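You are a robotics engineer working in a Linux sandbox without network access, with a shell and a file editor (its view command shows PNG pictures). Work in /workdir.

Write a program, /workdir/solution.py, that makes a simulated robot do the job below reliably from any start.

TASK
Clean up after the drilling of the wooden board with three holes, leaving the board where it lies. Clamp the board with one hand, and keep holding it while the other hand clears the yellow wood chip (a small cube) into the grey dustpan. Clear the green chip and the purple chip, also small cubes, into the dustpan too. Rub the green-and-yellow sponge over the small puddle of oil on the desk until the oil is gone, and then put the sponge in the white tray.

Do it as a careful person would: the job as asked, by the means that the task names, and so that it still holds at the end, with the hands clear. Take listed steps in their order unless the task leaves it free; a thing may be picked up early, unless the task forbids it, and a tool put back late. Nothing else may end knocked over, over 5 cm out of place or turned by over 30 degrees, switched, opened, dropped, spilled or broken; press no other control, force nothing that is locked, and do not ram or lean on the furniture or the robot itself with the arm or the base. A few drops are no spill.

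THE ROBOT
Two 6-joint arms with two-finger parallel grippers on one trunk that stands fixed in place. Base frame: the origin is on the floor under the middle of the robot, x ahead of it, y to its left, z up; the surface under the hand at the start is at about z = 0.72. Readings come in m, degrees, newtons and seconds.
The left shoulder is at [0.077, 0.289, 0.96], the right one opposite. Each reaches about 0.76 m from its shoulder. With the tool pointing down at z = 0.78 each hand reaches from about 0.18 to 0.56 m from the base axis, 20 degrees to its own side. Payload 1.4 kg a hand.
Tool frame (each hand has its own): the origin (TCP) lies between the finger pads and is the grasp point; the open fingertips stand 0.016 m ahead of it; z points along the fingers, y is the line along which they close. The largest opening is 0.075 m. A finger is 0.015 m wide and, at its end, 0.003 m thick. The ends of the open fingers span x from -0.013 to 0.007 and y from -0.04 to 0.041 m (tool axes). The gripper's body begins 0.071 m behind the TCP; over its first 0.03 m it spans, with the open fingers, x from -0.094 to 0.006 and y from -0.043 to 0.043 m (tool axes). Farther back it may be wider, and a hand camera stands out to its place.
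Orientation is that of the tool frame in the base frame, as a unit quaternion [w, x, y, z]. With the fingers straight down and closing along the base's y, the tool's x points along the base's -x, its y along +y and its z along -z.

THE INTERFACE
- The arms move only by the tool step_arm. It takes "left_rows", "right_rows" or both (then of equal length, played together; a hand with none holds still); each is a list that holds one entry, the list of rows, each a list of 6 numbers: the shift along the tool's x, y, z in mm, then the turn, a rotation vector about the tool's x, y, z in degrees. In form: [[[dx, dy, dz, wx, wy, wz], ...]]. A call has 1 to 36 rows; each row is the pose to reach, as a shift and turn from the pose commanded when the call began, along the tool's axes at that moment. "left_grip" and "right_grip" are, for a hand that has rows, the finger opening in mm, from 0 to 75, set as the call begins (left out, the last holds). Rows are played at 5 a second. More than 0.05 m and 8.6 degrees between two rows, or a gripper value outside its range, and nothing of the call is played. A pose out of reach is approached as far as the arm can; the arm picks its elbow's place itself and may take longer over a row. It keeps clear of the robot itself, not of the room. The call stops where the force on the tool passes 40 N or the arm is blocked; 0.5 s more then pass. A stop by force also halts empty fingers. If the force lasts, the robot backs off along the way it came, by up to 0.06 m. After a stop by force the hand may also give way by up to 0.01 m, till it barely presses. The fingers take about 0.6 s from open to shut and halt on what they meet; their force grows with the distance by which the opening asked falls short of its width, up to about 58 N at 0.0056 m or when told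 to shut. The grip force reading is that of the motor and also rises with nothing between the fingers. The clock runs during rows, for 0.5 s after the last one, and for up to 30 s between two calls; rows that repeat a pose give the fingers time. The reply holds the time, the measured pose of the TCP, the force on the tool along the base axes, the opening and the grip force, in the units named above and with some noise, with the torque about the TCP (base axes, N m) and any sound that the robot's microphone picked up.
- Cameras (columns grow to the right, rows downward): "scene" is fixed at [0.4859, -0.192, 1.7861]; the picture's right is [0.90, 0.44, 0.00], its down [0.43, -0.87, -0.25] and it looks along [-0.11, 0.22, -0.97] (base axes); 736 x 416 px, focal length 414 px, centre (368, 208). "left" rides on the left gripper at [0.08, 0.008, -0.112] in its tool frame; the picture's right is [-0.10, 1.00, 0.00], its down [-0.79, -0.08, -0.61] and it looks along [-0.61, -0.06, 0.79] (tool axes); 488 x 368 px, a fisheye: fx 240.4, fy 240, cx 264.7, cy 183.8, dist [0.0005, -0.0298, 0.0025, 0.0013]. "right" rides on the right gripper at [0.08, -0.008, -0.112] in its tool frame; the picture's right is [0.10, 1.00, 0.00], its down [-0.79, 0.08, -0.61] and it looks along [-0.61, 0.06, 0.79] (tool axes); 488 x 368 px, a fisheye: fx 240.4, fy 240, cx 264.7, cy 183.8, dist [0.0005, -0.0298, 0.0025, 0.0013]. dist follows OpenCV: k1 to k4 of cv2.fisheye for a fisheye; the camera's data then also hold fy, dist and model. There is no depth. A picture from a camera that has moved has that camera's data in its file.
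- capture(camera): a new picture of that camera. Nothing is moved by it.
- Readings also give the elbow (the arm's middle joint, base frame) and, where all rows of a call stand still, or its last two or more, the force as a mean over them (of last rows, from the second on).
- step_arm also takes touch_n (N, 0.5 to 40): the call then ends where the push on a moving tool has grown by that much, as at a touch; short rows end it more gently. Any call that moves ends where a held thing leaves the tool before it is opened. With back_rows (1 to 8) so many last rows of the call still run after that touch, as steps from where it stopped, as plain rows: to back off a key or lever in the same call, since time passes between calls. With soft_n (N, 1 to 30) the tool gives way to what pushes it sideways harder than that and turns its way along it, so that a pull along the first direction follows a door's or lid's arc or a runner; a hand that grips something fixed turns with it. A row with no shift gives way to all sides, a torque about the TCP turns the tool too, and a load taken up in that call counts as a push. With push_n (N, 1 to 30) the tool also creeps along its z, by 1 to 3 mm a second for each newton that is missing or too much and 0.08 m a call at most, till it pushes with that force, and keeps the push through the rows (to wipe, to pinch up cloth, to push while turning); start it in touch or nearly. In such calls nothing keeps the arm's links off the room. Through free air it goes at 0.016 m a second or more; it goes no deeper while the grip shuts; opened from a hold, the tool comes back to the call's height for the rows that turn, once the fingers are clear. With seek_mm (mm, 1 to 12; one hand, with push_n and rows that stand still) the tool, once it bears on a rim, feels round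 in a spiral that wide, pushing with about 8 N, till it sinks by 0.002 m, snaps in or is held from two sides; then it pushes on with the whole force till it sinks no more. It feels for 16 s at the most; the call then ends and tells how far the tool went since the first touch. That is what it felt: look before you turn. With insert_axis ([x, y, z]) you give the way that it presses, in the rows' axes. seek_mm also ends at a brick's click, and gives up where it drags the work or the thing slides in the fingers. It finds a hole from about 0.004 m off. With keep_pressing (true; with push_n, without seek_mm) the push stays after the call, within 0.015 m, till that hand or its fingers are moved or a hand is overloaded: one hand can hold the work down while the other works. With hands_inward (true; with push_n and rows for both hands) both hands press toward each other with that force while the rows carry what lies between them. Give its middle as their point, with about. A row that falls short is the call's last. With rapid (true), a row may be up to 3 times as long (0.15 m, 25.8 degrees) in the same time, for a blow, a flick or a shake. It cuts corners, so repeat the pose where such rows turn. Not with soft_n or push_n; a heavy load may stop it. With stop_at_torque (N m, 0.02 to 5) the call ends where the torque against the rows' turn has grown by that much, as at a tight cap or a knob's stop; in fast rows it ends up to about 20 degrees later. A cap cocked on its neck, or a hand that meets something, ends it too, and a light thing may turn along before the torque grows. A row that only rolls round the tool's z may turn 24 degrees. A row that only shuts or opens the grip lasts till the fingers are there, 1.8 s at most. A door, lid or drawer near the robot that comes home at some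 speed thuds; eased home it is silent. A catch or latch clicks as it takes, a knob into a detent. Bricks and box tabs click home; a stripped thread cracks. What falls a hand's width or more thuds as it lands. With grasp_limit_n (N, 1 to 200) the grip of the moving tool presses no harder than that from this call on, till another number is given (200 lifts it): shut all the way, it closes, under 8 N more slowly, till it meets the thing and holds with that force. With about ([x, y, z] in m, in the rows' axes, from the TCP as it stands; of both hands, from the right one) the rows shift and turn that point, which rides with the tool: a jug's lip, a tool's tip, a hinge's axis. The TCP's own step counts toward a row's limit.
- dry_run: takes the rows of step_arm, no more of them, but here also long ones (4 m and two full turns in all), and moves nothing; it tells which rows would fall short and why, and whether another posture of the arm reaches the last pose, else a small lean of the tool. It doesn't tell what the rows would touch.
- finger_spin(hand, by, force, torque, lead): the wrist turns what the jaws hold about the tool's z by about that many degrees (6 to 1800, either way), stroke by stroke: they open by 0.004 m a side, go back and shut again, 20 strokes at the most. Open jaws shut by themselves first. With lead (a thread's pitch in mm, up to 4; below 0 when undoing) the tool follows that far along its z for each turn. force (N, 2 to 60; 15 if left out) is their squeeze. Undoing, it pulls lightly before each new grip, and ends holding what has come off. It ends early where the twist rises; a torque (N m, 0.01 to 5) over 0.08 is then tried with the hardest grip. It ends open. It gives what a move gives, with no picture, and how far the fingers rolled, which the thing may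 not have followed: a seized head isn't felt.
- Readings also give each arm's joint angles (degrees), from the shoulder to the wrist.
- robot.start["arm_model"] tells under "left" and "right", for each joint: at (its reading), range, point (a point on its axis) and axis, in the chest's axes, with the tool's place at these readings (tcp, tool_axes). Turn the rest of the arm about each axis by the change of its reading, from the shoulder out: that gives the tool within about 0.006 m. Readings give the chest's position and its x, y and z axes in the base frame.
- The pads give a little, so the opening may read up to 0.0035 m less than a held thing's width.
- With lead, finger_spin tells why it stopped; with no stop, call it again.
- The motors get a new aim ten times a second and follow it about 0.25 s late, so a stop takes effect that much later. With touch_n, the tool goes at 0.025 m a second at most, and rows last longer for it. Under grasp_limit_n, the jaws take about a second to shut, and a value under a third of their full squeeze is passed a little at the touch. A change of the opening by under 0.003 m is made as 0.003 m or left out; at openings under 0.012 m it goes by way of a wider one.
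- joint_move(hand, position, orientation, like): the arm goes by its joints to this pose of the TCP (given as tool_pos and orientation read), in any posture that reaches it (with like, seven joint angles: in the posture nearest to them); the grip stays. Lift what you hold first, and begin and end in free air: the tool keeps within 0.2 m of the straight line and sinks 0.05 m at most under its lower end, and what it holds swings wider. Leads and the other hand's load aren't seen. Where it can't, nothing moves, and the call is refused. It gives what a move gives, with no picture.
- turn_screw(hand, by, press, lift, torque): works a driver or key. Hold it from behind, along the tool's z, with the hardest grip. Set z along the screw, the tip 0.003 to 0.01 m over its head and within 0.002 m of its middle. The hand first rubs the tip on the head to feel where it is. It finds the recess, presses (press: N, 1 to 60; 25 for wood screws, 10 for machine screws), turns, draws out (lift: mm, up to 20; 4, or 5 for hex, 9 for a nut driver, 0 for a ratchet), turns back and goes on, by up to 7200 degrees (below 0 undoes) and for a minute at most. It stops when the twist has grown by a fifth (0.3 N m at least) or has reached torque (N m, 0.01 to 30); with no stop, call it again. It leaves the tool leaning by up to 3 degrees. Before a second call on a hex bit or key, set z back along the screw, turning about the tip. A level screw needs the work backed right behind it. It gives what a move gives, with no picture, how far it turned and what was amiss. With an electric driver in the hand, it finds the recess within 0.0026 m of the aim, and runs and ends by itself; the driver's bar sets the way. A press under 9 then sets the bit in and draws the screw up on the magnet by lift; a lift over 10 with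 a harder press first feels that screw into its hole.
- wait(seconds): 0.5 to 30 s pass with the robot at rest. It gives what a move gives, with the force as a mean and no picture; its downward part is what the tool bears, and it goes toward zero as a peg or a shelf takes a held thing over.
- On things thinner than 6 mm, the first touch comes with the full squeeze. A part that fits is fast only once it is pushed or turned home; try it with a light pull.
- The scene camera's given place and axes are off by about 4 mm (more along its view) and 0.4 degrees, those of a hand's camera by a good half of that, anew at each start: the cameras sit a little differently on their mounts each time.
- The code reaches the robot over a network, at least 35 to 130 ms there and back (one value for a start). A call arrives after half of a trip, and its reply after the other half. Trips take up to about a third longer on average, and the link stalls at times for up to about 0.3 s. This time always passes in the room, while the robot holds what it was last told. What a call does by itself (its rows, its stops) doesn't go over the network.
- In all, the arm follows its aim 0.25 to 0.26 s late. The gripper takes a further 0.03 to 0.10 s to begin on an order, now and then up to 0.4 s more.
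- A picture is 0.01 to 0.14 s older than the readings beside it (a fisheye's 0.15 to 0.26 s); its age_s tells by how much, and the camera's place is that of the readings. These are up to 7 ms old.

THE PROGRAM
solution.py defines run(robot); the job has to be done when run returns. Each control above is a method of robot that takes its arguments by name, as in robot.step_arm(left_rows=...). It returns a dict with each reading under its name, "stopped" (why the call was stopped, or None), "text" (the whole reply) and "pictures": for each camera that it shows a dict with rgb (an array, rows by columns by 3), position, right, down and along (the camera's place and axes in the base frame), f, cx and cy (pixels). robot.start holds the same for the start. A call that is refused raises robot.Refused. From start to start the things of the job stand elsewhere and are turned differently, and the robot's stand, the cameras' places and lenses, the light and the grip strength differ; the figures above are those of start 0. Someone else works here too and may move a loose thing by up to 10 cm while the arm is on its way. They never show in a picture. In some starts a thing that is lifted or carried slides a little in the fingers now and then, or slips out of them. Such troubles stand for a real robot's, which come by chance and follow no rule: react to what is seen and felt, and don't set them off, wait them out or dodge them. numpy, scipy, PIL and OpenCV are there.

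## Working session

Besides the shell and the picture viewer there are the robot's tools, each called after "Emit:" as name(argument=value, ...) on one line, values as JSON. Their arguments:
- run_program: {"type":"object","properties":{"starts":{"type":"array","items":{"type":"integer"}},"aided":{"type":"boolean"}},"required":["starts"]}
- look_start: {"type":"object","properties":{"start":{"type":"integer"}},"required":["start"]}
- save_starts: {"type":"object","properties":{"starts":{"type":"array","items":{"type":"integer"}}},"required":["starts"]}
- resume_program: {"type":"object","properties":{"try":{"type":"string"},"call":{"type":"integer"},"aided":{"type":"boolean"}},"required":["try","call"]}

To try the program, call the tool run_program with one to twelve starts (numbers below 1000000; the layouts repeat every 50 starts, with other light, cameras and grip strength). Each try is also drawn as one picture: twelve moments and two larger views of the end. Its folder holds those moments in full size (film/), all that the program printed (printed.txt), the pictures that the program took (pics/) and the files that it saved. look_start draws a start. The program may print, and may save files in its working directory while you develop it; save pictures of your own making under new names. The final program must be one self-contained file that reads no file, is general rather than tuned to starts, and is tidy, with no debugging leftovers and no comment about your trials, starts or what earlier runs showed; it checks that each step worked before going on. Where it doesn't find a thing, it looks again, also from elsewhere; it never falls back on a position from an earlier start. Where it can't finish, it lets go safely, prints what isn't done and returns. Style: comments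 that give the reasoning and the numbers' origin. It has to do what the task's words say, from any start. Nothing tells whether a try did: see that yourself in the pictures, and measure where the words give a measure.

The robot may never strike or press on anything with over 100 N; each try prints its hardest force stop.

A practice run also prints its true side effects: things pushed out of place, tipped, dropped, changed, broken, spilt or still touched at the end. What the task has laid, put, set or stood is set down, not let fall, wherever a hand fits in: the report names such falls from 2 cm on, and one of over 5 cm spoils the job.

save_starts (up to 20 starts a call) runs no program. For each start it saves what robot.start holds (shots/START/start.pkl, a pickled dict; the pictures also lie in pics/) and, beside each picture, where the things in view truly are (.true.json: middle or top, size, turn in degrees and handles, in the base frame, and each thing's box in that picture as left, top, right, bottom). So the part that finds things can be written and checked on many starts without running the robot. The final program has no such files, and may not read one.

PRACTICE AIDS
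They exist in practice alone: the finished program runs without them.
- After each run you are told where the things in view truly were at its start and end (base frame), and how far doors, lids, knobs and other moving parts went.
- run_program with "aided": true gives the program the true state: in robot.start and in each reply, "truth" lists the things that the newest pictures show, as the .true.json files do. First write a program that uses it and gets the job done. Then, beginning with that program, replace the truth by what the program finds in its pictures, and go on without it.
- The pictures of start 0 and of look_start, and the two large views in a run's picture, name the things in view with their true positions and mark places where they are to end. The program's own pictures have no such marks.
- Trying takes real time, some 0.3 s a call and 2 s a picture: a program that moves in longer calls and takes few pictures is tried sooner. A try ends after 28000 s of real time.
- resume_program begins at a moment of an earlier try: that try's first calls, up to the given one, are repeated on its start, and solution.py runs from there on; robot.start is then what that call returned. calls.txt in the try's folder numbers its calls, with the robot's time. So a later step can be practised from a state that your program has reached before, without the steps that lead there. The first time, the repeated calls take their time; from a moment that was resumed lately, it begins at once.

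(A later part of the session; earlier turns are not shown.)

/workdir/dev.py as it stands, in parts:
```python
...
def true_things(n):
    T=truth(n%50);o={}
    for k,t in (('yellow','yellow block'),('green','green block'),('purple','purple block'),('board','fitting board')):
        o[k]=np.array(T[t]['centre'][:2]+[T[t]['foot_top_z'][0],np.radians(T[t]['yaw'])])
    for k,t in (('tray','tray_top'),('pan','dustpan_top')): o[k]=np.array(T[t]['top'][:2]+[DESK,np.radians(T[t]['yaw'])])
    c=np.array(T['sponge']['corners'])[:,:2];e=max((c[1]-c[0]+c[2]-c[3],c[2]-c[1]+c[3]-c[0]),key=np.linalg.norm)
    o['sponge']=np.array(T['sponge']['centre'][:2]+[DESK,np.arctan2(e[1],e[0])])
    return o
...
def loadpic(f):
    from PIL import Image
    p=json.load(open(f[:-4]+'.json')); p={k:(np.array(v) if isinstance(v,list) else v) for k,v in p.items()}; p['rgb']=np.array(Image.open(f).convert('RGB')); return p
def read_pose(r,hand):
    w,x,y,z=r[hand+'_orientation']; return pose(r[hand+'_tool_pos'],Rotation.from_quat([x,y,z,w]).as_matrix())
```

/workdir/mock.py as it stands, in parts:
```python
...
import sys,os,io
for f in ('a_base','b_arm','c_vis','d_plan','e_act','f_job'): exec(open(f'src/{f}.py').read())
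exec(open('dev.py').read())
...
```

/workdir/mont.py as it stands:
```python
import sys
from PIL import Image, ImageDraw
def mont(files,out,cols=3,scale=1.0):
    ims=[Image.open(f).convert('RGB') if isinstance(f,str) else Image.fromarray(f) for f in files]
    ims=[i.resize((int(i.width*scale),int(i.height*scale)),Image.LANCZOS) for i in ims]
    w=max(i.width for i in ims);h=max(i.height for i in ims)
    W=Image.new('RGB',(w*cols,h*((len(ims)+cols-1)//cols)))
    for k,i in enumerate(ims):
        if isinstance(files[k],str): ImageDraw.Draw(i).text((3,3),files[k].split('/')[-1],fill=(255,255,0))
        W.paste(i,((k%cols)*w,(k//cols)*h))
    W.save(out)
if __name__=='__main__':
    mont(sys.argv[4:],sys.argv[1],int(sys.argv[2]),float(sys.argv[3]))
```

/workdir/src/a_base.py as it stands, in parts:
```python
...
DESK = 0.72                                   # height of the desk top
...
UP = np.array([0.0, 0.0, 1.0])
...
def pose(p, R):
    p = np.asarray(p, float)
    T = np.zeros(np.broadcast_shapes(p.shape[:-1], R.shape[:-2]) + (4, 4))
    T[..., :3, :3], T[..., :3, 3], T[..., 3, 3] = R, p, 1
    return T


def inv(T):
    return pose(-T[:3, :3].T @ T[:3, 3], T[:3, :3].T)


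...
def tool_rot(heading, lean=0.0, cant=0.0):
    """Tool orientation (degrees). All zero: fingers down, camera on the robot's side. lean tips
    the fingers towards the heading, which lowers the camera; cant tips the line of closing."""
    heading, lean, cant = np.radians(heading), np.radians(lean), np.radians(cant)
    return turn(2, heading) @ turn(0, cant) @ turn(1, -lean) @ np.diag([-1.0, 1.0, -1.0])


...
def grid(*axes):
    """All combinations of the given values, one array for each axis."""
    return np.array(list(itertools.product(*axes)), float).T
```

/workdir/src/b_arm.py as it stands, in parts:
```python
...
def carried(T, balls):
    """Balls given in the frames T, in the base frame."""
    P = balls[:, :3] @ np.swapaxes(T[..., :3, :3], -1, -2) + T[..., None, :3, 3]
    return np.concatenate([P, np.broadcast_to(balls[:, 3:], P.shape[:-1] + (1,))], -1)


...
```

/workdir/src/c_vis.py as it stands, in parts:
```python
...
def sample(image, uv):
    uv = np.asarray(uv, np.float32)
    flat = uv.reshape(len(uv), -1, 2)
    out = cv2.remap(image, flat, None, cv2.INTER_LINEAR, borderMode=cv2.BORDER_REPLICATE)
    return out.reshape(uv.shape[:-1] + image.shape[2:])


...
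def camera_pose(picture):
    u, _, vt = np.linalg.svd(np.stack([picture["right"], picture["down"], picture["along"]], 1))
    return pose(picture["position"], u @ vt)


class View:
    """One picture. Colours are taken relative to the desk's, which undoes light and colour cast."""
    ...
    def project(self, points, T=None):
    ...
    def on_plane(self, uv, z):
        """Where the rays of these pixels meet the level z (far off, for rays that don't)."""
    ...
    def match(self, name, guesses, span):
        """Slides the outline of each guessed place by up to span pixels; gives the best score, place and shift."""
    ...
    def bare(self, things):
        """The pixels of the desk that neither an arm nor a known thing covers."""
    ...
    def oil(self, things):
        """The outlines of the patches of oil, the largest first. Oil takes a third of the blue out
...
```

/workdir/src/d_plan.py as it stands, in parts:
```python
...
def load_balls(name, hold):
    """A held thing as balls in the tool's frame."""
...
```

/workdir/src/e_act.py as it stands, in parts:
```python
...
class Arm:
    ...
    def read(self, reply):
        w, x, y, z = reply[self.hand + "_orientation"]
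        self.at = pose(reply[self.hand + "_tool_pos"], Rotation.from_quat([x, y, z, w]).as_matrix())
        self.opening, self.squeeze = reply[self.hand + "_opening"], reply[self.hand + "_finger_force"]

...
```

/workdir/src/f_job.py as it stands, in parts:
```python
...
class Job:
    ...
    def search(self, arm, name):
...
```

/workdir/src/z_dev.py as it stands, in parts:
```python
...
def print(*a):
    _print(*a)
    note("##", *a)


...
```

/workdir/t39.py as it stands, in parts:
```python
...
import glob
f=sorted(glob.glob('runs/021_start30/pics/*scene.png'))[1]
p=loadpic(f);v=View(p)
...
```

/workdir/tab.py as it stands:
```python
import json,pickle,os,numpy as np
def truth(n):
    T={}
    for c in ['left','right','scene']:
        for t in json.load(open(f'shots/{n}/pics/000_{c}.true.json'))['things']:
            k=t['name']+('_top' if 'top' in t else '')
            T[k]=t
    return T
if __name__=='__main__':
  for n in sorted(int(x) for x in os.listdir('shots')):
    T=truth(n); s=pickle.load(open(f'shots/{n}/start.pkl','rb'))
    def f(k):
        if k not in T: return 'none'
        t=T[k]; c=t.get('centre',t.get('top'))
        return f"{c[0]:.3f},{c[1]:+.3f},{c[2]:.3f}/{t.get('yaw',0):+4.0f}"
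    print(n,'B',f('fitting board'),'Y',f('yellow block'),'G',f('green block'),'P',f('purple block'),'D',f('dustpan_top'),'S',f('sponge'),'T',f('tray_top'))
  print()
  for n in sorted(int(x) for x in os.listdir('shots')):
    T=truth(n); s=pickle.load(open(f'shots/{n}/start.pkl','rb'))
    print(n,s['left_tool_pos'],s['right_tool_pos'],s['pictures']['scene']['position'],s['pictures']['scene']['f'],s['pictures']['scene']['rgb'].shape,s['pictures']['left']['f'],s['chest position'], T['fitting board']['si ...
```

```bash
cd /workdir; ls runs/031_start422 runs/031_start422/film; cat > oilcheck.py <<'EOF'
"""oilcheck.py run_number : first and last scene picture round the puddle, and the last hand view"""
import sys,glob
for f in ('a_base','b_arm','c_vis','d_plan'): exec(open(f'src/{f}.py').read())
exec(open('dev.py').read())
ims=[]
for d in sorted(sum([glob.glob(f'runs/{r}*') for r in sys.argv[1:]],[])):
    n=int(d.split('start')[1]);fs=sorted(glob.glob(d+'/pics/*scene.png'))
    v=View(loadpic(fs[1]));th=true_things(n);o=v.oil(th)
    if not o: v=View(loadpic(fs[0]));o=v.oil(th)
    c=(o[0].min(0)+o[0].max(0))/2;u,w=v.project([*c,DESK]).astype(int)
    for f in (fs[1],fs[-1]):
        im=np.ascontiguousarray(cv2.resize(loadpic(f)['rgb'][max(w-28,0):w+28,max(u-32,0):u+32],(160,140),interpolation=cv2.INTER_CUBIC))
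        cv2.putText(im,str(n),(2,12),0,0.45,(255,0,0));ims.append(im)
mont(ims,'v/oil.png',8,1)
EOF
python oilcheck.py 031; grep -h "^oil" runs/031*/log.txt | cut -c1-60 | awk '{printf "%s/%s ", $2,$4}'; for r in 422 425 429 430; do grep -B6 -A3 DRAWN\ sponge runs/031_start$r/log.txt | cut -c1-260 | grep -v capture; done
```

```text
runs/031_start422:
calls.txt
film
film.png
log.txt
pics
printed.txt
solution.py

runs/031_start422/film:
00_0s.png
01_14s.png
02_38s.png
03_61s.png
04_85s.png
05_102s.png
06_125s.png
07_141s.png
08_176s.png
09_204s.png
10_248s.png
11_269s.png
173/2244 0/0 248/2397 0/0 89/0 0/0 178/2192 0/0 0/0 0/0 178/2093 0/0 0/0 153/1909 0/0 163/2087 0/0 134/491 0/0 179/357 0/0 188/1690 0/0 216/2697 12/14 0/0   [111] 192.0 r n2 at [ 0.65  -0.323  0.733] e [ 0.1 -0.1  1.8] 0.3 F [-2.  2.  2.] o 74.5 g 0.1  
arrived sponge
  [112] 196.7 r n1 at [ 0.652 -0.323  0.733]  F [ 1. -0.  2.] o 26.5 g 7.1 ['grasp_limit_n'] 
  [113] 198.9 r n13 at [ 0.62  -0.314  0.736] e [ 39.1 -10.5   0.1] 18.4 F [ 0. -1.  0.] o 26.2 g 5.4  stopped in row 7 (right hand): the held thing left the tool;
  [114] 201.0 r n7 at [ 0.582 -0.302  0.736] e [0.3 1.  0.6] 0.2 F [-1. -0. -0.] o 26.2 g 5.9  
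  [115] 202.0 r n1 at [ 0.582 -0.302  0.737]  F [ 4.  0. -1.] o 75.1 g 0.2 ['grasp_limit_n'] 
DRAWN sponge
  [116] 203.7 r n5 at [ 0.58  -0.302  0.784] e [-1.4  0.2 -2.4] 0.4 F [ 3. -1. -3.] o 75.1 g 0.1  
  [117] 208.1 r n18 at [ 0.268 -0.47   0.979] e [-1.6  0.2 -1. ] 0.3 F [ 1.  1. -1.] o 75.1 g 0.1  
  [119] 213.3 r n3 at [ 0.622 -0.34   0.737] e [-2.7 -0.  -1.4] 0.6 F [-1.  0.  0.] o 75.1 g 0.0  
  [120] 214.3 r n1 at [ 0.625 -0.341  0.737] e [ 0.3 -0.5 -1.2] 0.1 F [-4.  1.  1.] o 75.1 g 0.1  
arrived sponge
  [121] 218.9 r n1 at [ 0.628 -0.341  0.739]  F [0. 0. 2.] o 27.0 g 5.8 ['grasp_limit_n'] 
  [122] 222.3 r n13 at [ 0.555 -0.321  0.743] e [-0.5  0.7  1. ] 0.5 F [ 4. -0. -1.] o 26.6 g 4.3  
  [123] 223.6 r n1 at [ 0.554 -0.321  0.743]  F [ 3. -0. -2.] o 75.1 g 0.0 ['grasp_limit_n'] 
DRAWN sponge
  [124] 225.4 r n5 at [ 0.552 -0.322  0.79 ] e [-2.2 -0.4 -2.9] 0.5 F [-2. -1. -2.] o 75.1 g 0.1  
  [125] 229.4 r n16 at [ 0.268 -0.47   0.979] e [-1.7  0.5 -1.2] 0.2 F [ 1.  1. -1.] o 75.1 g 0.1  
sight sponge [ 1.7 -1.6  0. ] 0.7 dz 0.9 tilt [-0.4  0.5] share 0.91
  [89] 159.3 r n3 at [ 0.589 -0.173  0.74 ] e [ 1.6 -0.5  2.2] 0.2 F [0. 0. 2.] o 74.8 g 0.7  
arrived sponge
  [90] 164.5 r n1 at [ 0.59  -0.174  0.739]  F [2. 2. 2.] o 26.6 g 9.3 ['grasp_limit_n'] 
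  [91] 167.7 r n12 at [ 0.552 -0.18   0.747] e [6.  2.1 5. ] 1.8 F [-8. -5.  2.] o 26.4 g 8.2  
  [92] 169.1 r n1 at [ 0.548 -0.181  0.744]  F [-3. -1.  2.] o 75.0 g 0.1 ['grasp_limit_n'] 
DRAWN sponge
  [93] 170.9 r n5 at [ 0.548 -0.181  0.791] e [-4.  -1.5 -6.2] 1.3 F [ 0.  1. -1.] o 75.0 g 0.1  
  [94] 175.9 r n21 at [ 0.273 -0.472  0.98 ] e [ 2.9 -1.5  0.1] 0.7 F [ 2. -1.  1.] o 75.0 g 0.2  
sight sponge [1.2 0.9 0. ] 0.3 dz -1.0 tilt [0.6 0.2] share 0.78
  [116] 214.4 r n3 at [ 0.611 -0.262  0.739] e [-0.1 -0.4 -0.2] 0.1 F [-4. -2.  3.] o 75.0 g 0.0  
arrived sponge
  [117] 218.8 r n1 at [ 0.613 -0.262  0.738]  F [-2. -1.  1.] o 26.0 g 6.9 ['grasp_limit_n'] stopped in row 1 (right hand): the held thing left the tool;
  [118] 222.1 r n12 at [ 0.57  -0.257  0.74 ] e [ 0.4 -0.7 -1.1] 0.3 F [ 6.  1. -2.] o 25.8 g 5.1  
  [119] 223.1 r n1 at [ 0.57  -0.256  0.74 ]  F [ 4.  1. -2.] o 74.9 g 0.1 ['grasp_limit_n'] 
DRAWN sponge
  [120] 224.9 r n5 at [ 0.569 -0.258  0.789] e [-0.6 -0.8 -1. ] 0.3 F [-1.  0. -2.] o 74.9 g 0.1  
  [121] 229.7 r n20 at [ 0.27  -0.469  0.978] e [-0.3  1.2 -1.7] 0.3 F [ 5. -2.  0.] o 74.9 g 0.1  
```

View /workdir/v/oil.png

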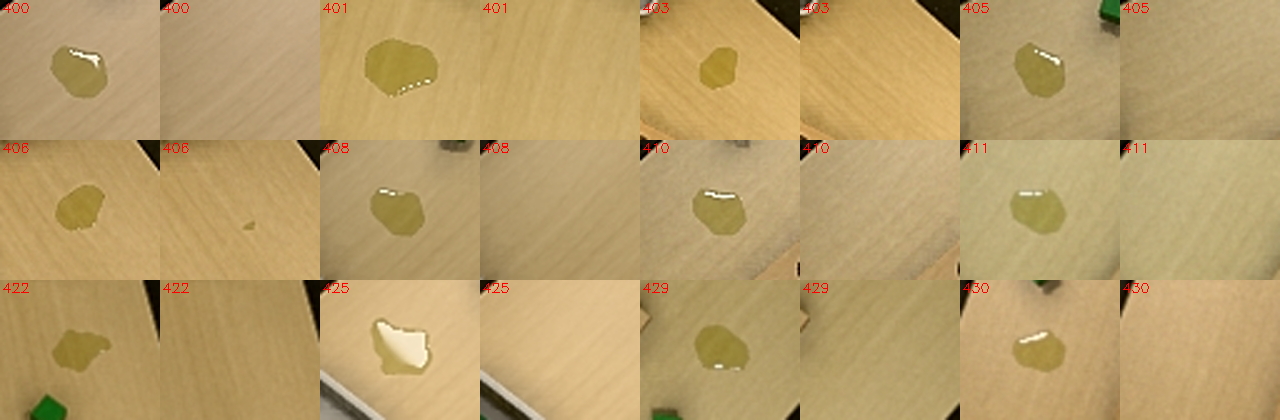

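```bash
cd /workdir; cat > t53.py <<'EOF'
"""frames of the oil looks in runs"""
import sys,re,glob
from mont import mont
fs=[]
for d in sys.argv[1:]:
    L=open(f'runs/{d}/log.txt').read().split('\n')
    caps=[i for i,l in enumerate(L) if 'capture' in l]
    pics=sorted(glob.glob(f'runs/{d}/pics/*.png'))[3:]
    for k,i in enumerate(caps):
        if L[i+1].startswith('oil'): fs.append(pics[k]);print(d,pics[k],L[i-1][:70],L[i+1][:90])
mont(fs,'v/m.png',4,0.8)
EOF
python t53.py 031_start406 031_start403 031_start422 031_start425
```

```text
031_start406 runs/031_start406/pics/144_right.png   [117] 198.0 r n18 at [0.324 0.011 0.821] e [2.5 0.1 3. ] 0.5 F [-1.  oil 0 area 0 0
031_start406 runs/031_start406/pics/155_right.png   [126] 220.0 r n5 at [0.322 0.012 0.818] e [-0.1  0.5  0.1] 0.4 F [-2 oil 0 area 0 0
031_start403 runs/031_start403/pics/138_right.png   [112] 209.3 r n18 at [0.313 0.023 0.821] e [ 0.  -0.3  2.6] 0.7 F [- oil 89 area 0 (array([-0.042, -0.022]), array([0.018, 0.028]))
031_start403 runs/031_start403/pics/147_right.png   [120] 224.4 r n5 at [0.313 0.024 0.82 ] e [-0.4  1.   0.8] 0.4 F [-0 oil 0 area 0 0
031_start422 runs/031_start422/pics/157_right.png   [129] 227.9 r n23 at [0.361 0.021 0.821] e [-0.8  0.4  5. ] 0.4 F [- oil 134 area 491 (array([ 0.006, -0.06 ]), array([ 0.043, -0.001]))
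031_start422 runs/031_start422/pics/168_right.png   [138] 250.0 r n5 at [0.359 0.021 0.814] e [-2.6  0.9 -2.4] 0.7 F [-3 oil 0 area 0 0
031_start425 runs/031_start425/pics/165_right.png   [136] 248.4 r n19 at [ 0.335 -0.046  0.821] e [2.2 0.  3.7] 0.5 F [2 oil 179 area 357 (array([-0.04 , -0.046]), array([0.029, 0.01 ]))
031_start425 runs/031_start425/pics/176_right.png   [145] 270.4 r n5 at [ 0.333 -0.045  0.814] e [ 0.2  0.6 -3.4] 0.7 F  oil 0 area 0 0
```

View /workdir/v/m.png

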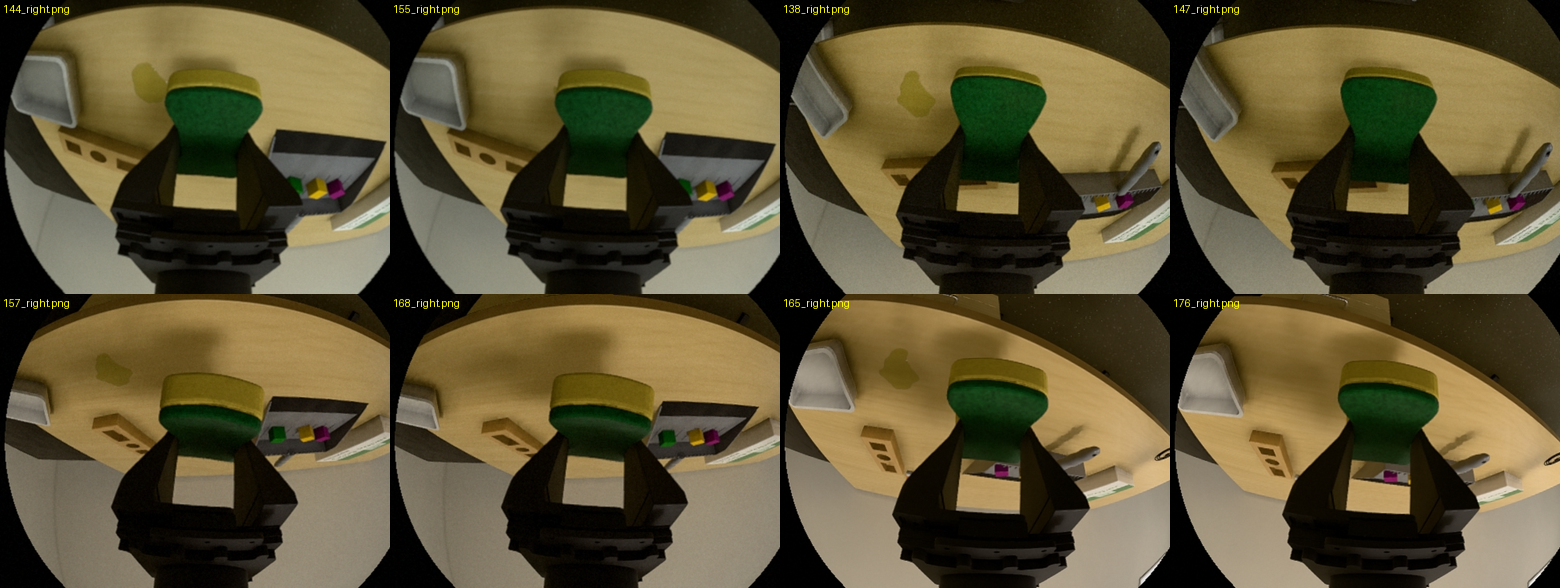

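```bash
cd /workdir; cat > oilviews.py <<'EOF'
"""All hand looks at the oil in the given runs, as Views"""
import sys,re,glob
for f in ('a_base','b_arm','c_vis','d_plan'): exec(open(f'src/{f}.py').read())
exec(open('dev.py').read())
def mount_of(hand):
    r=pickle.load(open('shots/0/start.pkl','rb')); return inv(read_pose(r,hand))@camera_pose(r['pictures'][hand])
def oil_views(d):
    L=open(f'{d}/log.txt').read().split('\n')
    caps=[i for i,l in enumerate(L) if 'capture' in l]
    pics=sorted(glob.glob(f'{d}/pics/*.png'),key=lambda f:int(f.split('/')[-1].split('_')[0]))[3:]
    for k,i in enumerate(caps):
        if L[i+1].startswith('oil') and 'scene' not in pics[k]:
            sv=[l for l in L[:i] if l.startswith('survey')][-1];pl=[l for l in L[:i] if re.match(r'plan \w+ sponge \d',l)][-1]
            th={n:np.array([float(a) for a in re.search(n[:3]+r'\((.*?)\)',sv).group(1).split()])*[1,1,1,np.pi/180] for n in ('board','pan','tray')}
            pud=np.array([float(a) for a in re.search(r'oil \[(.*?)\]',sv).group(1).split()])
            lean=float(re.search(r' l(-?\d+)',pl).group(1));R=tool_rot(0,lean);hold=inv(pose(0.019*UP-R@[-0.003,0,0.01],R))
            hand='left' if 'left' in pics[k] else 'right';m=mount_of(hand);p=loadpic(pics[k]);T=camera_pose(p)@inv(m)
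            yield pics[k],View(p,carried(T,load_balls('sponge',hold)),mount=m,opening=0.044),th,pud
if __name__=='__main__':
    ims=[]
    for d in sys.argv[1:]:
        for f,v,th,pud in list(oil_views('runs/'+d))[:1]:
            im=v.rgb.copy();im[~v.bare(th)]//=2
            for o in v.oil(th): cv2.polylines(im,[v.project(np.c_[o,0*o[:,0]+DESK]).astype(np.int32)],True,(255,0,0))
            a=np.linspace(0,6.3,40);cv2.polylines(im,[v.project(np.c_[pud+0.05*np.c_[np.cos(a),np.sin(a)],0*a+DESK]).astype(np.int32)],True,(0,0,255))
            ims+=[im[:220,:400],np.dstack([(np.clip(v.tint*400+160,0,255)).astype(np.uint8)]*3)[:220,:400]]
    mont(ims,'v/m.png',4,1)
EOF
python oilviews.py 031_start406 031_start403 031_start422 031_start425 031_start400 031_start401
```

```text
(no output)
```

View /workdir/v/m.png

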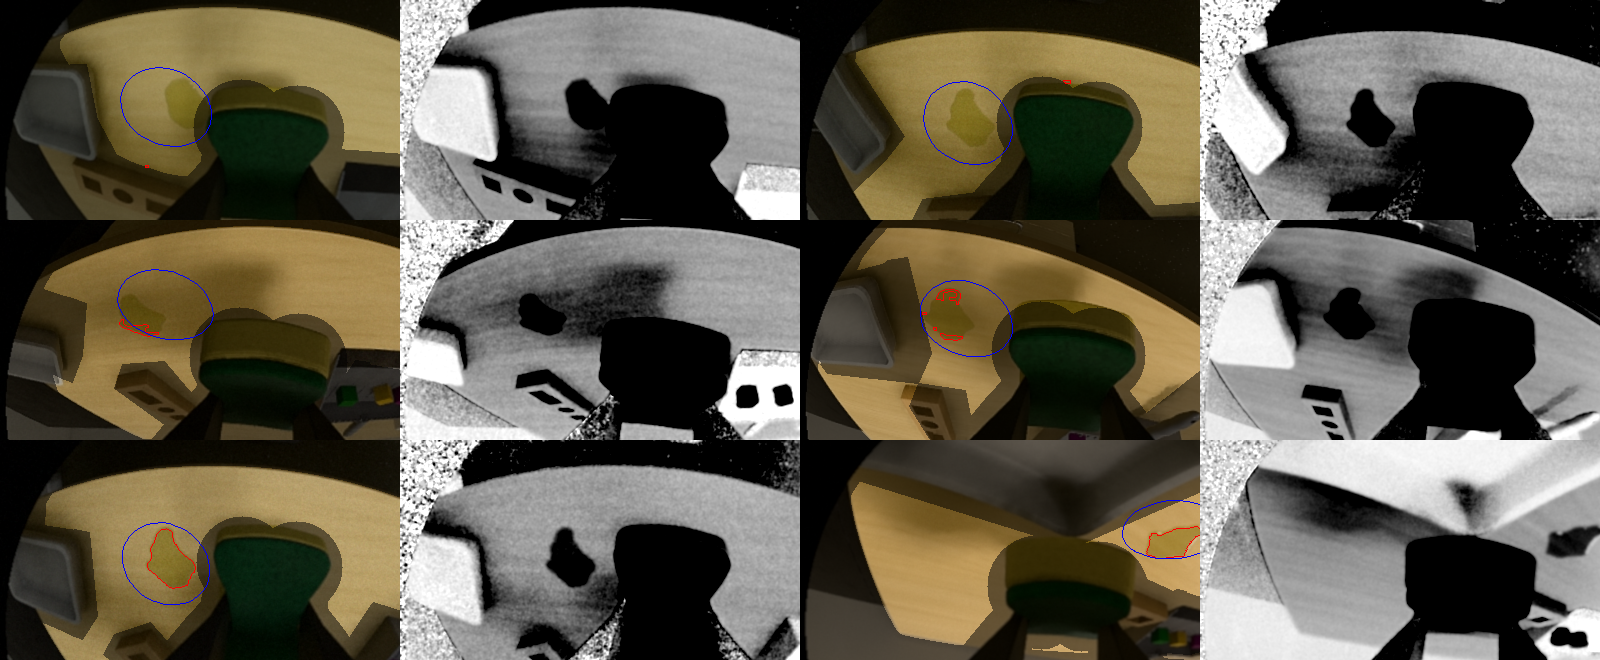

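```bash
cd /workdir; export OMP_NUM_THREADS=1; cat > t54.py <<'EOF'
exec(open('oilviews.py').read().split("if __name__")[0])
for d in sorted(glob.glob('runs/029*')+glob.glob('runs/03*')):
    for f,v,th,pud in list(oil_views(d))[:1]:
        g=grid(np.arange(-.06,.06,.002),np.arange(-.06,.06,.002)).T;g=g[np.linalg.norm(g,axis=1)<.06]
        uv=v.project(np.c_[pud+g,0*g[:,0]+DESK]);ok=sample(v.bare(th).astype(np.float32),uv)>.99
        t,b,r,l=(sample(a,uv)[ok] for a in (v.tint,v.blue,v.red,v.light));o=t<np.percentile(t,8);w=t>np.median(t)
        print(d[5:],'vis %.2f'%ok.mean(),'oil blue %.2f red %.2f light %.2f'%tuple(np.median(a[o]) for a in (b,r,l)),'| wood %.2f %.2f %.2f'%tuple(np.median(a[w]) for a in (b,r,l)),'area',[int(1e6*cv2.contourArea(p)) for p in v.oil(th)][:1])
EOF
python t54.py
```

```text
029_start302 vis 0.87 oil blue -0.41 red -0.00 light -0.10 | wood 0.01 -0.00 0.04 area [1888]
029_start309 vis 0.71 oil blue -0.47 red -0.01 light -0.05 | wood 0.02 -0.00 0.15 area [1629]
029_start315 vis 0.88 oil blue -0.61 red -0.01 light -0.13 | wood -0.04 0.00 -0.01 area [2317]
029_start319 vis 0.87 oil blue -0.68 red 0.00 light -0.22 | wood -0.04 0.01 -0.03 area [2323]
029_start320 vis 0.87 oil blue -0.47 red 0.02 light -0.14 | wood -0.03 0.02 0.03 area [2165]
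029_start322 vis 0.86 oil blue -1.05 red 0.03 light -0.54 | wood -0.14 0.03 -0.19 area [487]
029_start328 vis 0.88 oil blue -0.53 red -0.00 light -0.21 | wood -0.02 0.00 -0.04 area [2053]
029_start331 vis 0.99 oil blue -0.39 red -0.01 light -0.10 | wood 0.02 -0.00 0.07 area [2237]
029_start333 vis 0.79 oil blue -0.34 red -0.01 light -0.10 | wood 0.07 -0.01 0.09 area [1971]
029_start336 vis 0.82 oil blue -0.43 red -0.01 light -0.11 | wood 0.05 -0.01 0.09 area [2434]
029_start337 vis 0.86 oil blue -0.44 red 0.02 light -0.10 | wood 0.01 0.02 0.06 area [2084]
029_start349 vis 0.86 oil blue -0.85 red 0.01 light -0.28 | wood -0.16 0.02 -0.11 area [1011]
030_start304 vis 0.74 oil blue -0.46 red -0.00 light -0.07 | wood 0.05 -0.00 0.13 area [1820]
030_start307 vis 0.88 oil blue -0.52 red -0.01 light -0.14 | wood 0.02 -0.00 0.03 area [2434]
030_start312 vis 0.86 oil blue -0.39 red -0.01 light -0.13 | wood 0.01 -0.00 0.03 area [2218]
030_start318 vis 0.96 oil blue -0.70 red 0.00 light -0.27 | wood -0.00 -0.00 0.07 area [1793]
030_start340 vis 1.00 oil blue -0.68 red 0.00 light -0.28 | wood -0.02 0.01 -0.02 area []
030_start348 vis 0.85 oil blue -0.65 red 0.00 light -0.21 | wood -0.03 0.00 -0.01 area []
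030_start370 vis 0.75 oil blue -0.50 red -0.01 light -0.07 | wood -0.00 -0.00 0.11 area [2180]
030_start381 vis 0.84 oil blue -0.45 red -0.01 light -0.10 | wood 0.03 -0.00 0.06 area [2189]
030_start383 vis 0.91 oil blue -0.81 red 0.02 light -0.51 | wood -0.10 0.02 -0.19 area [833]
030_start386 vis 0.79 oil blue -0.41 red -0.02 light -0.09 | wood 0.07 -0.02 0.11 area [2313]
031_start400 vis 0.88 oil blue -0.55 red 0.00 light -0.23 | wood -0.02 0.00 -0.01 area [2245]
031_start401 vis 0.88 oil blue -0.39 red 0.01 light -0.11 | wood 0.02 0.01 0.09 area [2398]
031_start403 vis 0.86 oil blue -0.70 red -0.00 light -0.23 | wood -0.05 0.01 -0.03 area [13]
031_start405 vis 0.87 oil blue -0.63 red -0.00 light -0.18 | wood -0.13 0.01 -0.11 area [2191]
031_start406 vis 0.86 oil blue -0.70 red 0.00 light -0.28 | wood -0.05 0.01 -0.05 area [18]
031_start408 vis 0.90 oil blue -0.52 red -0.01 light -0.11 | wood -0.02 0.00 0.03 area [2094]
031_start410 vis 0.74 oil blue -0.23 red -0.03 light -0.05 | wood 0.11 -0.02 0.13 area [1929]
031_start411 vis 0.87 oil blue -0.47 red 0.00 light -0.18 | wood -0.04 0.01 -0.05 area [2087]
031_start422 vis 0.92 oil blue -0.96 red 0.02 light -0.50 | wood -0.24 0.03 -0.26 area [490]
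031_start425 vis 0.79 oil blue -0.91 red 0.01 light -0.56 | wood -0.17 0.02 -0.26 area [170]
031_start429 vis 0.75 oil blue -0.43 red -0.00 light -0.09 | wood 0.01 -0.00 0.09 area [1690]
031_start430 vis 1.00 oil blue -0.47 red -0.01 light -0.11 | wood 0.02 -0.00 0.07 area [2697]
```

```bash
cd /workdir; export OMP_NUM_THREADS=1; cat > t55.py <<'EOF'
exec(open('oilviews.py').read().split("if __name__")[0])
def change(v,th,size):
    block=np.ones((size,size),np.uint8)
    plain=((np.abs(v.red-0.08)<0.25)&~v.pale&(v.light>-1)).astype(np.uint8)
    desk=cv2.erode(cv2.morphologyEx(plain,cv2.MORPH_CLOSE,np.ones((11,11),np.uint8))&v.bare(th),np.ones((size+4,size+4),np.uint8))>0
    return cv2.morphologyEx(v.tint,cv2.MORPH_GRADIENT,block),desk
def stats(v,th,pud,near):
    out=[]
    V,U=np.indices(v.tint.shape);xy=v.on_plane(np.dstack([U,V]),DESK)[...,:2];m=np.linalg.norm(xy-pud,axis=-1)<near
    for size in (5,7):
        c,desk=change(v,th,size);x=np.sort(c[m&desk])[::-1]
        out.append('%.2f/%.2f'%(x[0],x[min(len(x)-1,150 if v.tool is not None else 60)]) if len(x) else '-')
    return ' '.join(out)
for d in sorted(glob.glob('runs/029*')+glob.glob('runs/03*')):
    vs=list(oil_views(d))
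    if not vs: continue
    fs=sorted(glob.glob(d+'/pics/*scene.png'));th=true_things(int(d.split('start')[1]));s0=View(loadpic(fs[1]));s1=View(loadpic(fs[-1]))
    o=s0.oil(th)[0];c=(o.min(0)+o.max(0))/2;th1={k:th[k] for k in ('board','pan','tray')}
    print(d[5:],' | '.join(stats(v,t,p,.07) for f,v,t,p in (vs[0],vs[-1])),' scene',stats(s0,th,c,.045),'|',stats(s1,th1,c,.045))
EOF
python t55.py
```

```text
029_start302 0.43/0.37 0.46/0.42 | 0.16/0.06 0.20/0.09  scene 0.44/0.34 0.44/0.39 | 0.03/0.02 0.03/0.02
029_start309 0.50/0.40 0.54/0.47 | 0.05/0.04 0.06/0.05  scene 0.34/0.31 0.36/0.34 | 0.03/0.02 0.03/0.03
029_start315 0.64/0.49 0.69/0.57 | 0.19/0.12 0.22/0.16  scene 0.41/0.38 0.44/0.41 | 0.05/0.04 0.06/0.05
029_start319 0.66/0.53 0.71/0.61 | 0.20/0.12 0.24/0.15  scene 0.56/0.44 0.58/0.52 | 0.06/0.05 0.07/0.05
029_start320 0.46/0.39 0.47/0.43 | 0.07/0.04 0.07/0.05  scene 0.42/0.38 0.44/0.41 | 0.04/0.03 0.05/0.03
029_start322 0.74/0.61 0.81/0.72 | 0.20/0.12 0.25/0.16  scene 0.39/0.33 0.40/0.37 | 0.08/0.05 0.08/0.07
029_start328 0.51/0.44 0.56/0.51 | 0.09/0.06 0.11/0.08  scene 0.43/0.38 0.45/0.42 | 0.09/0.07 0.09/0.07
029_start331 0.45/0.35 0.47/0.42 | 0.09/0.07 0.09/0.08  scene 0.36/0.29 0.37/0.34 | 0.02/0.02 0.03/0.02
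029_start333 0.43/0.35 0.45/0.40 | 0.08/0.05 0.08/0.06  scene 0.41/0.34 0.44/0.37 | 0.04/0.03 0.05/0.04
029_start336 0.48/0.38 0.48/0.44 | 0.05/0.04 0.06/0.05  scene 0.45/0.36 0.47/0.41 | 0.05/0.03 0.05/0.04
029_start337 0.46/0.37 0.49/0.43 | 0.08/0.06 0.09/0.08  scene 0.48/0.42 0.50/0.47 | 0.06/0.04 0.06/0.05
029_start349 0.69/0.58 0.75/0.68 | 0.22/0.13 0.25/0.17  scene 0.52/0.46 0.56/0.52 | 0.06/0.05 0.07/0.06
030_start304 0.49/0.42 0.53/0.48 | 0.09/0.06 0.09/0.07  scene 0.50/0.43 0.53/0.48 | 0.04/0.03 0.05/0.04
030_start307 0.56/0.48 0.58/0.54 | 0.09/0.06 0.09/0.07  scene 0.50/0.42 0.53/0.47 | 0.04/0.03 0.04/0.03
030_start312 0.43/0.35 0.45/0.40 | 0.05/0.04 0.06/0.05  scene 0.36/0.32 0.39/0.36 | 0.03/0.03 0.04/0.03
030_start318 0.67/0.52 0.75/0.62 | 0.20/0.14 0.21/0.18  scene 0.42/0.37 0.46/0.42 | 0.06/0.04 0.06/0.05
030_start340 0.68/0.55 0.77/0.62 | 0.19/0.14 0.24/0.17  scene 0.41/0.38 0.45/0.42 | 0.08/0.06 0.08/0.07
030_start348 0.58/0.47 0.64/0.56 | 0.14/0.09 0.16/0.12  scene 0.41/0.36 0.44/0.40 | 0.06/0.05 0.06/0.06
030_start370 0.48/0.40 0.52/0.48 | 0.07/0.05 0.08/0.06  scene 0.42/0.38 0.45/0.42 | 0.04/0.02 0.04/0.03
030_start381 0.49/0.40 0.52/0.46 | 0.08/0.06 0.10/0.07  scene 0.48/0.44 0.53/0.49 | 0.07/0.06 0.07/0.06
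030_start383 0.64/0.53 0.68/0.59 | 0.14/0.10 0.17/0.13  scene 0.36/0.32 0.38/0.36 | 0.05/0.04 0.05/0.05
030_start386 0.47/0.38 0.48/0.45 | 0.06/0.04 0.06/0.05  scene 0.48/0.43 0.49/0.47 | 0.04/0.03 0.04/0.04
031_start400 0.56/0.42 0.59/0.49 | 0.21/0.12 0.22/0.14  scene 0.37/0.31 0.39/0.34 | 0.03/0.03 0.04/0.03
031_start401 0.44/0.33 0.45/0.39 | 0.05/0.03 0.05/0.04  scene 0.45/0.39 0.47/0.43 | 0.05/0.04 0.06/0.05
031_start403 0.66/0.54 0.71/0.64 | 0.19/0.14 0.26/0.17  scene 0.54/0.47 0.56/0.53 | 0.07/0.05 0.08/0.06
031_start405 0.57/0.48 0.81/0.56 | 0.38/0.19 0.53/0.25  scene 0.46/0.38 0.47/0.42 | 0.05/0.05 0.06/0.05
031_start406 0.59/0.44 0.64/0.53 | 0.16/0.11 0.23/0.14  scene 0.45/0.40 0.49/0.45 | 0.23/0.08 0.23/0.19
031_start408 0.55/0.45 0.59/0.51 | 0.08/0.05 0.08/0.06  scene 0.38/0.35 0.40/0.39 | 0.04/0.03 0.04/0.03
031_start410 0.35/0.30 0.36/0.33 | 0.04/0.03 0.04/0.03  scene 0.40/0.34 0.40/0.38 | 0.06/0.05 0.06/0.05
031_start411 0.46/0.38 0.49/0.45 | 0.11/0.08 0.13/0.10  scene 0.43/0.32 0.44/0.37 | 0.05/0.04 0.05/0.04
031_start422 0.88/0.64 0.91/0.75 | 0.18/0.14 0.25/0.17  scene 0.45/0.39 0.46/0.43 | 0.05/0.04 0.05/0.05
031_start425 0.64/0.56 0.69/0.64 | 0.14/0.09 0.16/0.12  scene 0.31/0.27 0.36/0.31 | 0.03/0.02 0.03/0.02
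031_start429 0.44/0.38 0.47/0.43 | 0.05/0.04 0.06/0.04  scene 0.49/0.40 0.52/0.44 | 0.05/0.04 0.07/0.05
031_start430 0.51/0.43 0.53/0.48 | 0.08/0.05 0.09/0.06  scene 0.43/0.35 0.45/0.39 | 0.05/0.04 0.06/0.05
```

```bash
cd /workdir; for d in runs/02[3-9]* runs/03*; do n=$(grep -c "^oil" $d/log.txt); if [ "$n" -gt 2 ]; then echo $d; grep "^oil\|plan right sponge" $d/log.txt | cut -c1-110; fi; done; grep -h "^oil" runs/02[5-9]*/log.txt runs/03*/log.txt | python -c "
import sys,re,numpy as np
o=[]
for l in sys.stdin:
    a=[float(x) for x in re.findall(r'-?\d+\.?\d*',l)]
    if len(a)==6 and a[1]>1500:o.append(((a[2]+a[4])/2,(a[3]+a[5])/2,a[4]-a[2],a[5]-a[3]))
o=np.array(o)*1000;print(len(o),o.mean(0).round(),o.std(0).round(),np.abs(o).max(0))"; sed -n '/plan right sponge/,$p' runs/031_start406/log.txt | grep -A14 -m1 "^oil" | cut -c1-130
```

```text
runs/031_start408
plan right sponge 1.4 0.1s pick 0.1 [ 0.418 -0.279  0.749] h+75 l5 c0 partner 0.0 [0.272 0.471 0.983] h+20 l0 
oil 178 area 2093 (array([-0.049, -0.037]), array([0.018, 0.018]))
oil 0 area 0 0
oil 0 area 0 0
runs/031_start430
plan right sponge 6.0 0.1s pick 6.0 [ 0.62  -0.262  0.744] h-40 l35 c0 partner 0.0 [0.272 0.47  0.984] h+20 l0
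plan right sponge 1.4 0.0s pick 0.1 [ 0.603 -0.261  0.746] h-53 l30 c0 partner 0.0 [0.272 0.47  0.984] h+20 l0
oil 216 area 2697 (array([-0.039, -0.055]), array([0.035, 0.007]))
oil 12 area 14 (array([ 0.055, -0.034]), array([ 0.059, -0.027]))
oil 0 area 0 0
37 [-5. -4. 68. 54.] [ 8. 11.  5.  4.] [21.5 25.  76.  62. ]
oil 0 area 0 0
  [119] 200.1 r n5 at [ 0.35  -0.09   0.816] e [-1.6 -1.5 -1.5] 0.3 F [ 3.  3. -0.] o 44.5 g 5.6  
  [120] 202.1 r n6 at [ 0.352 -0.087  0.758] e [0.3 1.7 1.8] 0.1 F [0. 0. 2.] o 44.5 g 5.6  
  [121] 204.7 r n10 at [ 0.352 -0.087  0.753]  F [-1.  0.  5.] o 44.7 g 6.4 ['push_n'] 
  [124] 216.3 r n48 at [ 0.353 -0.082  0.752] e [  1.1 -10.   -1. ] 2.1 F [-3. -4.  5.] o 44.7 g 6.5  
  [125] 218.2 r n6 at [ 0.351 -0.082  0.813] e [-1.2  7.  -5.3] 1.7 F [-1.  0. -3.] o 44.5 g 5.9  
  [126] 220.0 r n5 at [0.322 0.012 0.818] e [-0.1  0.5  0.1] 0.4 F [-2. -4. -0.] o 44.5 g 5.8  
  [127] capture right
oil 0 area 0 0
put right sponge
  [128] 224.7 r n18 at [ 0.433 -0.334  0.823] e [ 0.5 -0.9  0.9] 0.4 F [-2.  1.  1.] o 44.5 g 5.1  
  [129] capture right
sight tray [-8.  10.2  0. ] -0.8 dz 2.2 tilt [1.7 2.5] share 1.00
  [130] 226.8 r n6 at [ 0.332 -0.271  0.821] e [-0.5  1.   1.1] 0.5 F [-1. -2.  2.] o 44.5 g 5.2  
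  [131] capture rightgrep: runs/024_start103/log.txt: No such file or directory
bash: [: : integer expected
grep: runs/026_start163/log.txt: No such file or directory
bash: [: : integer expected
```

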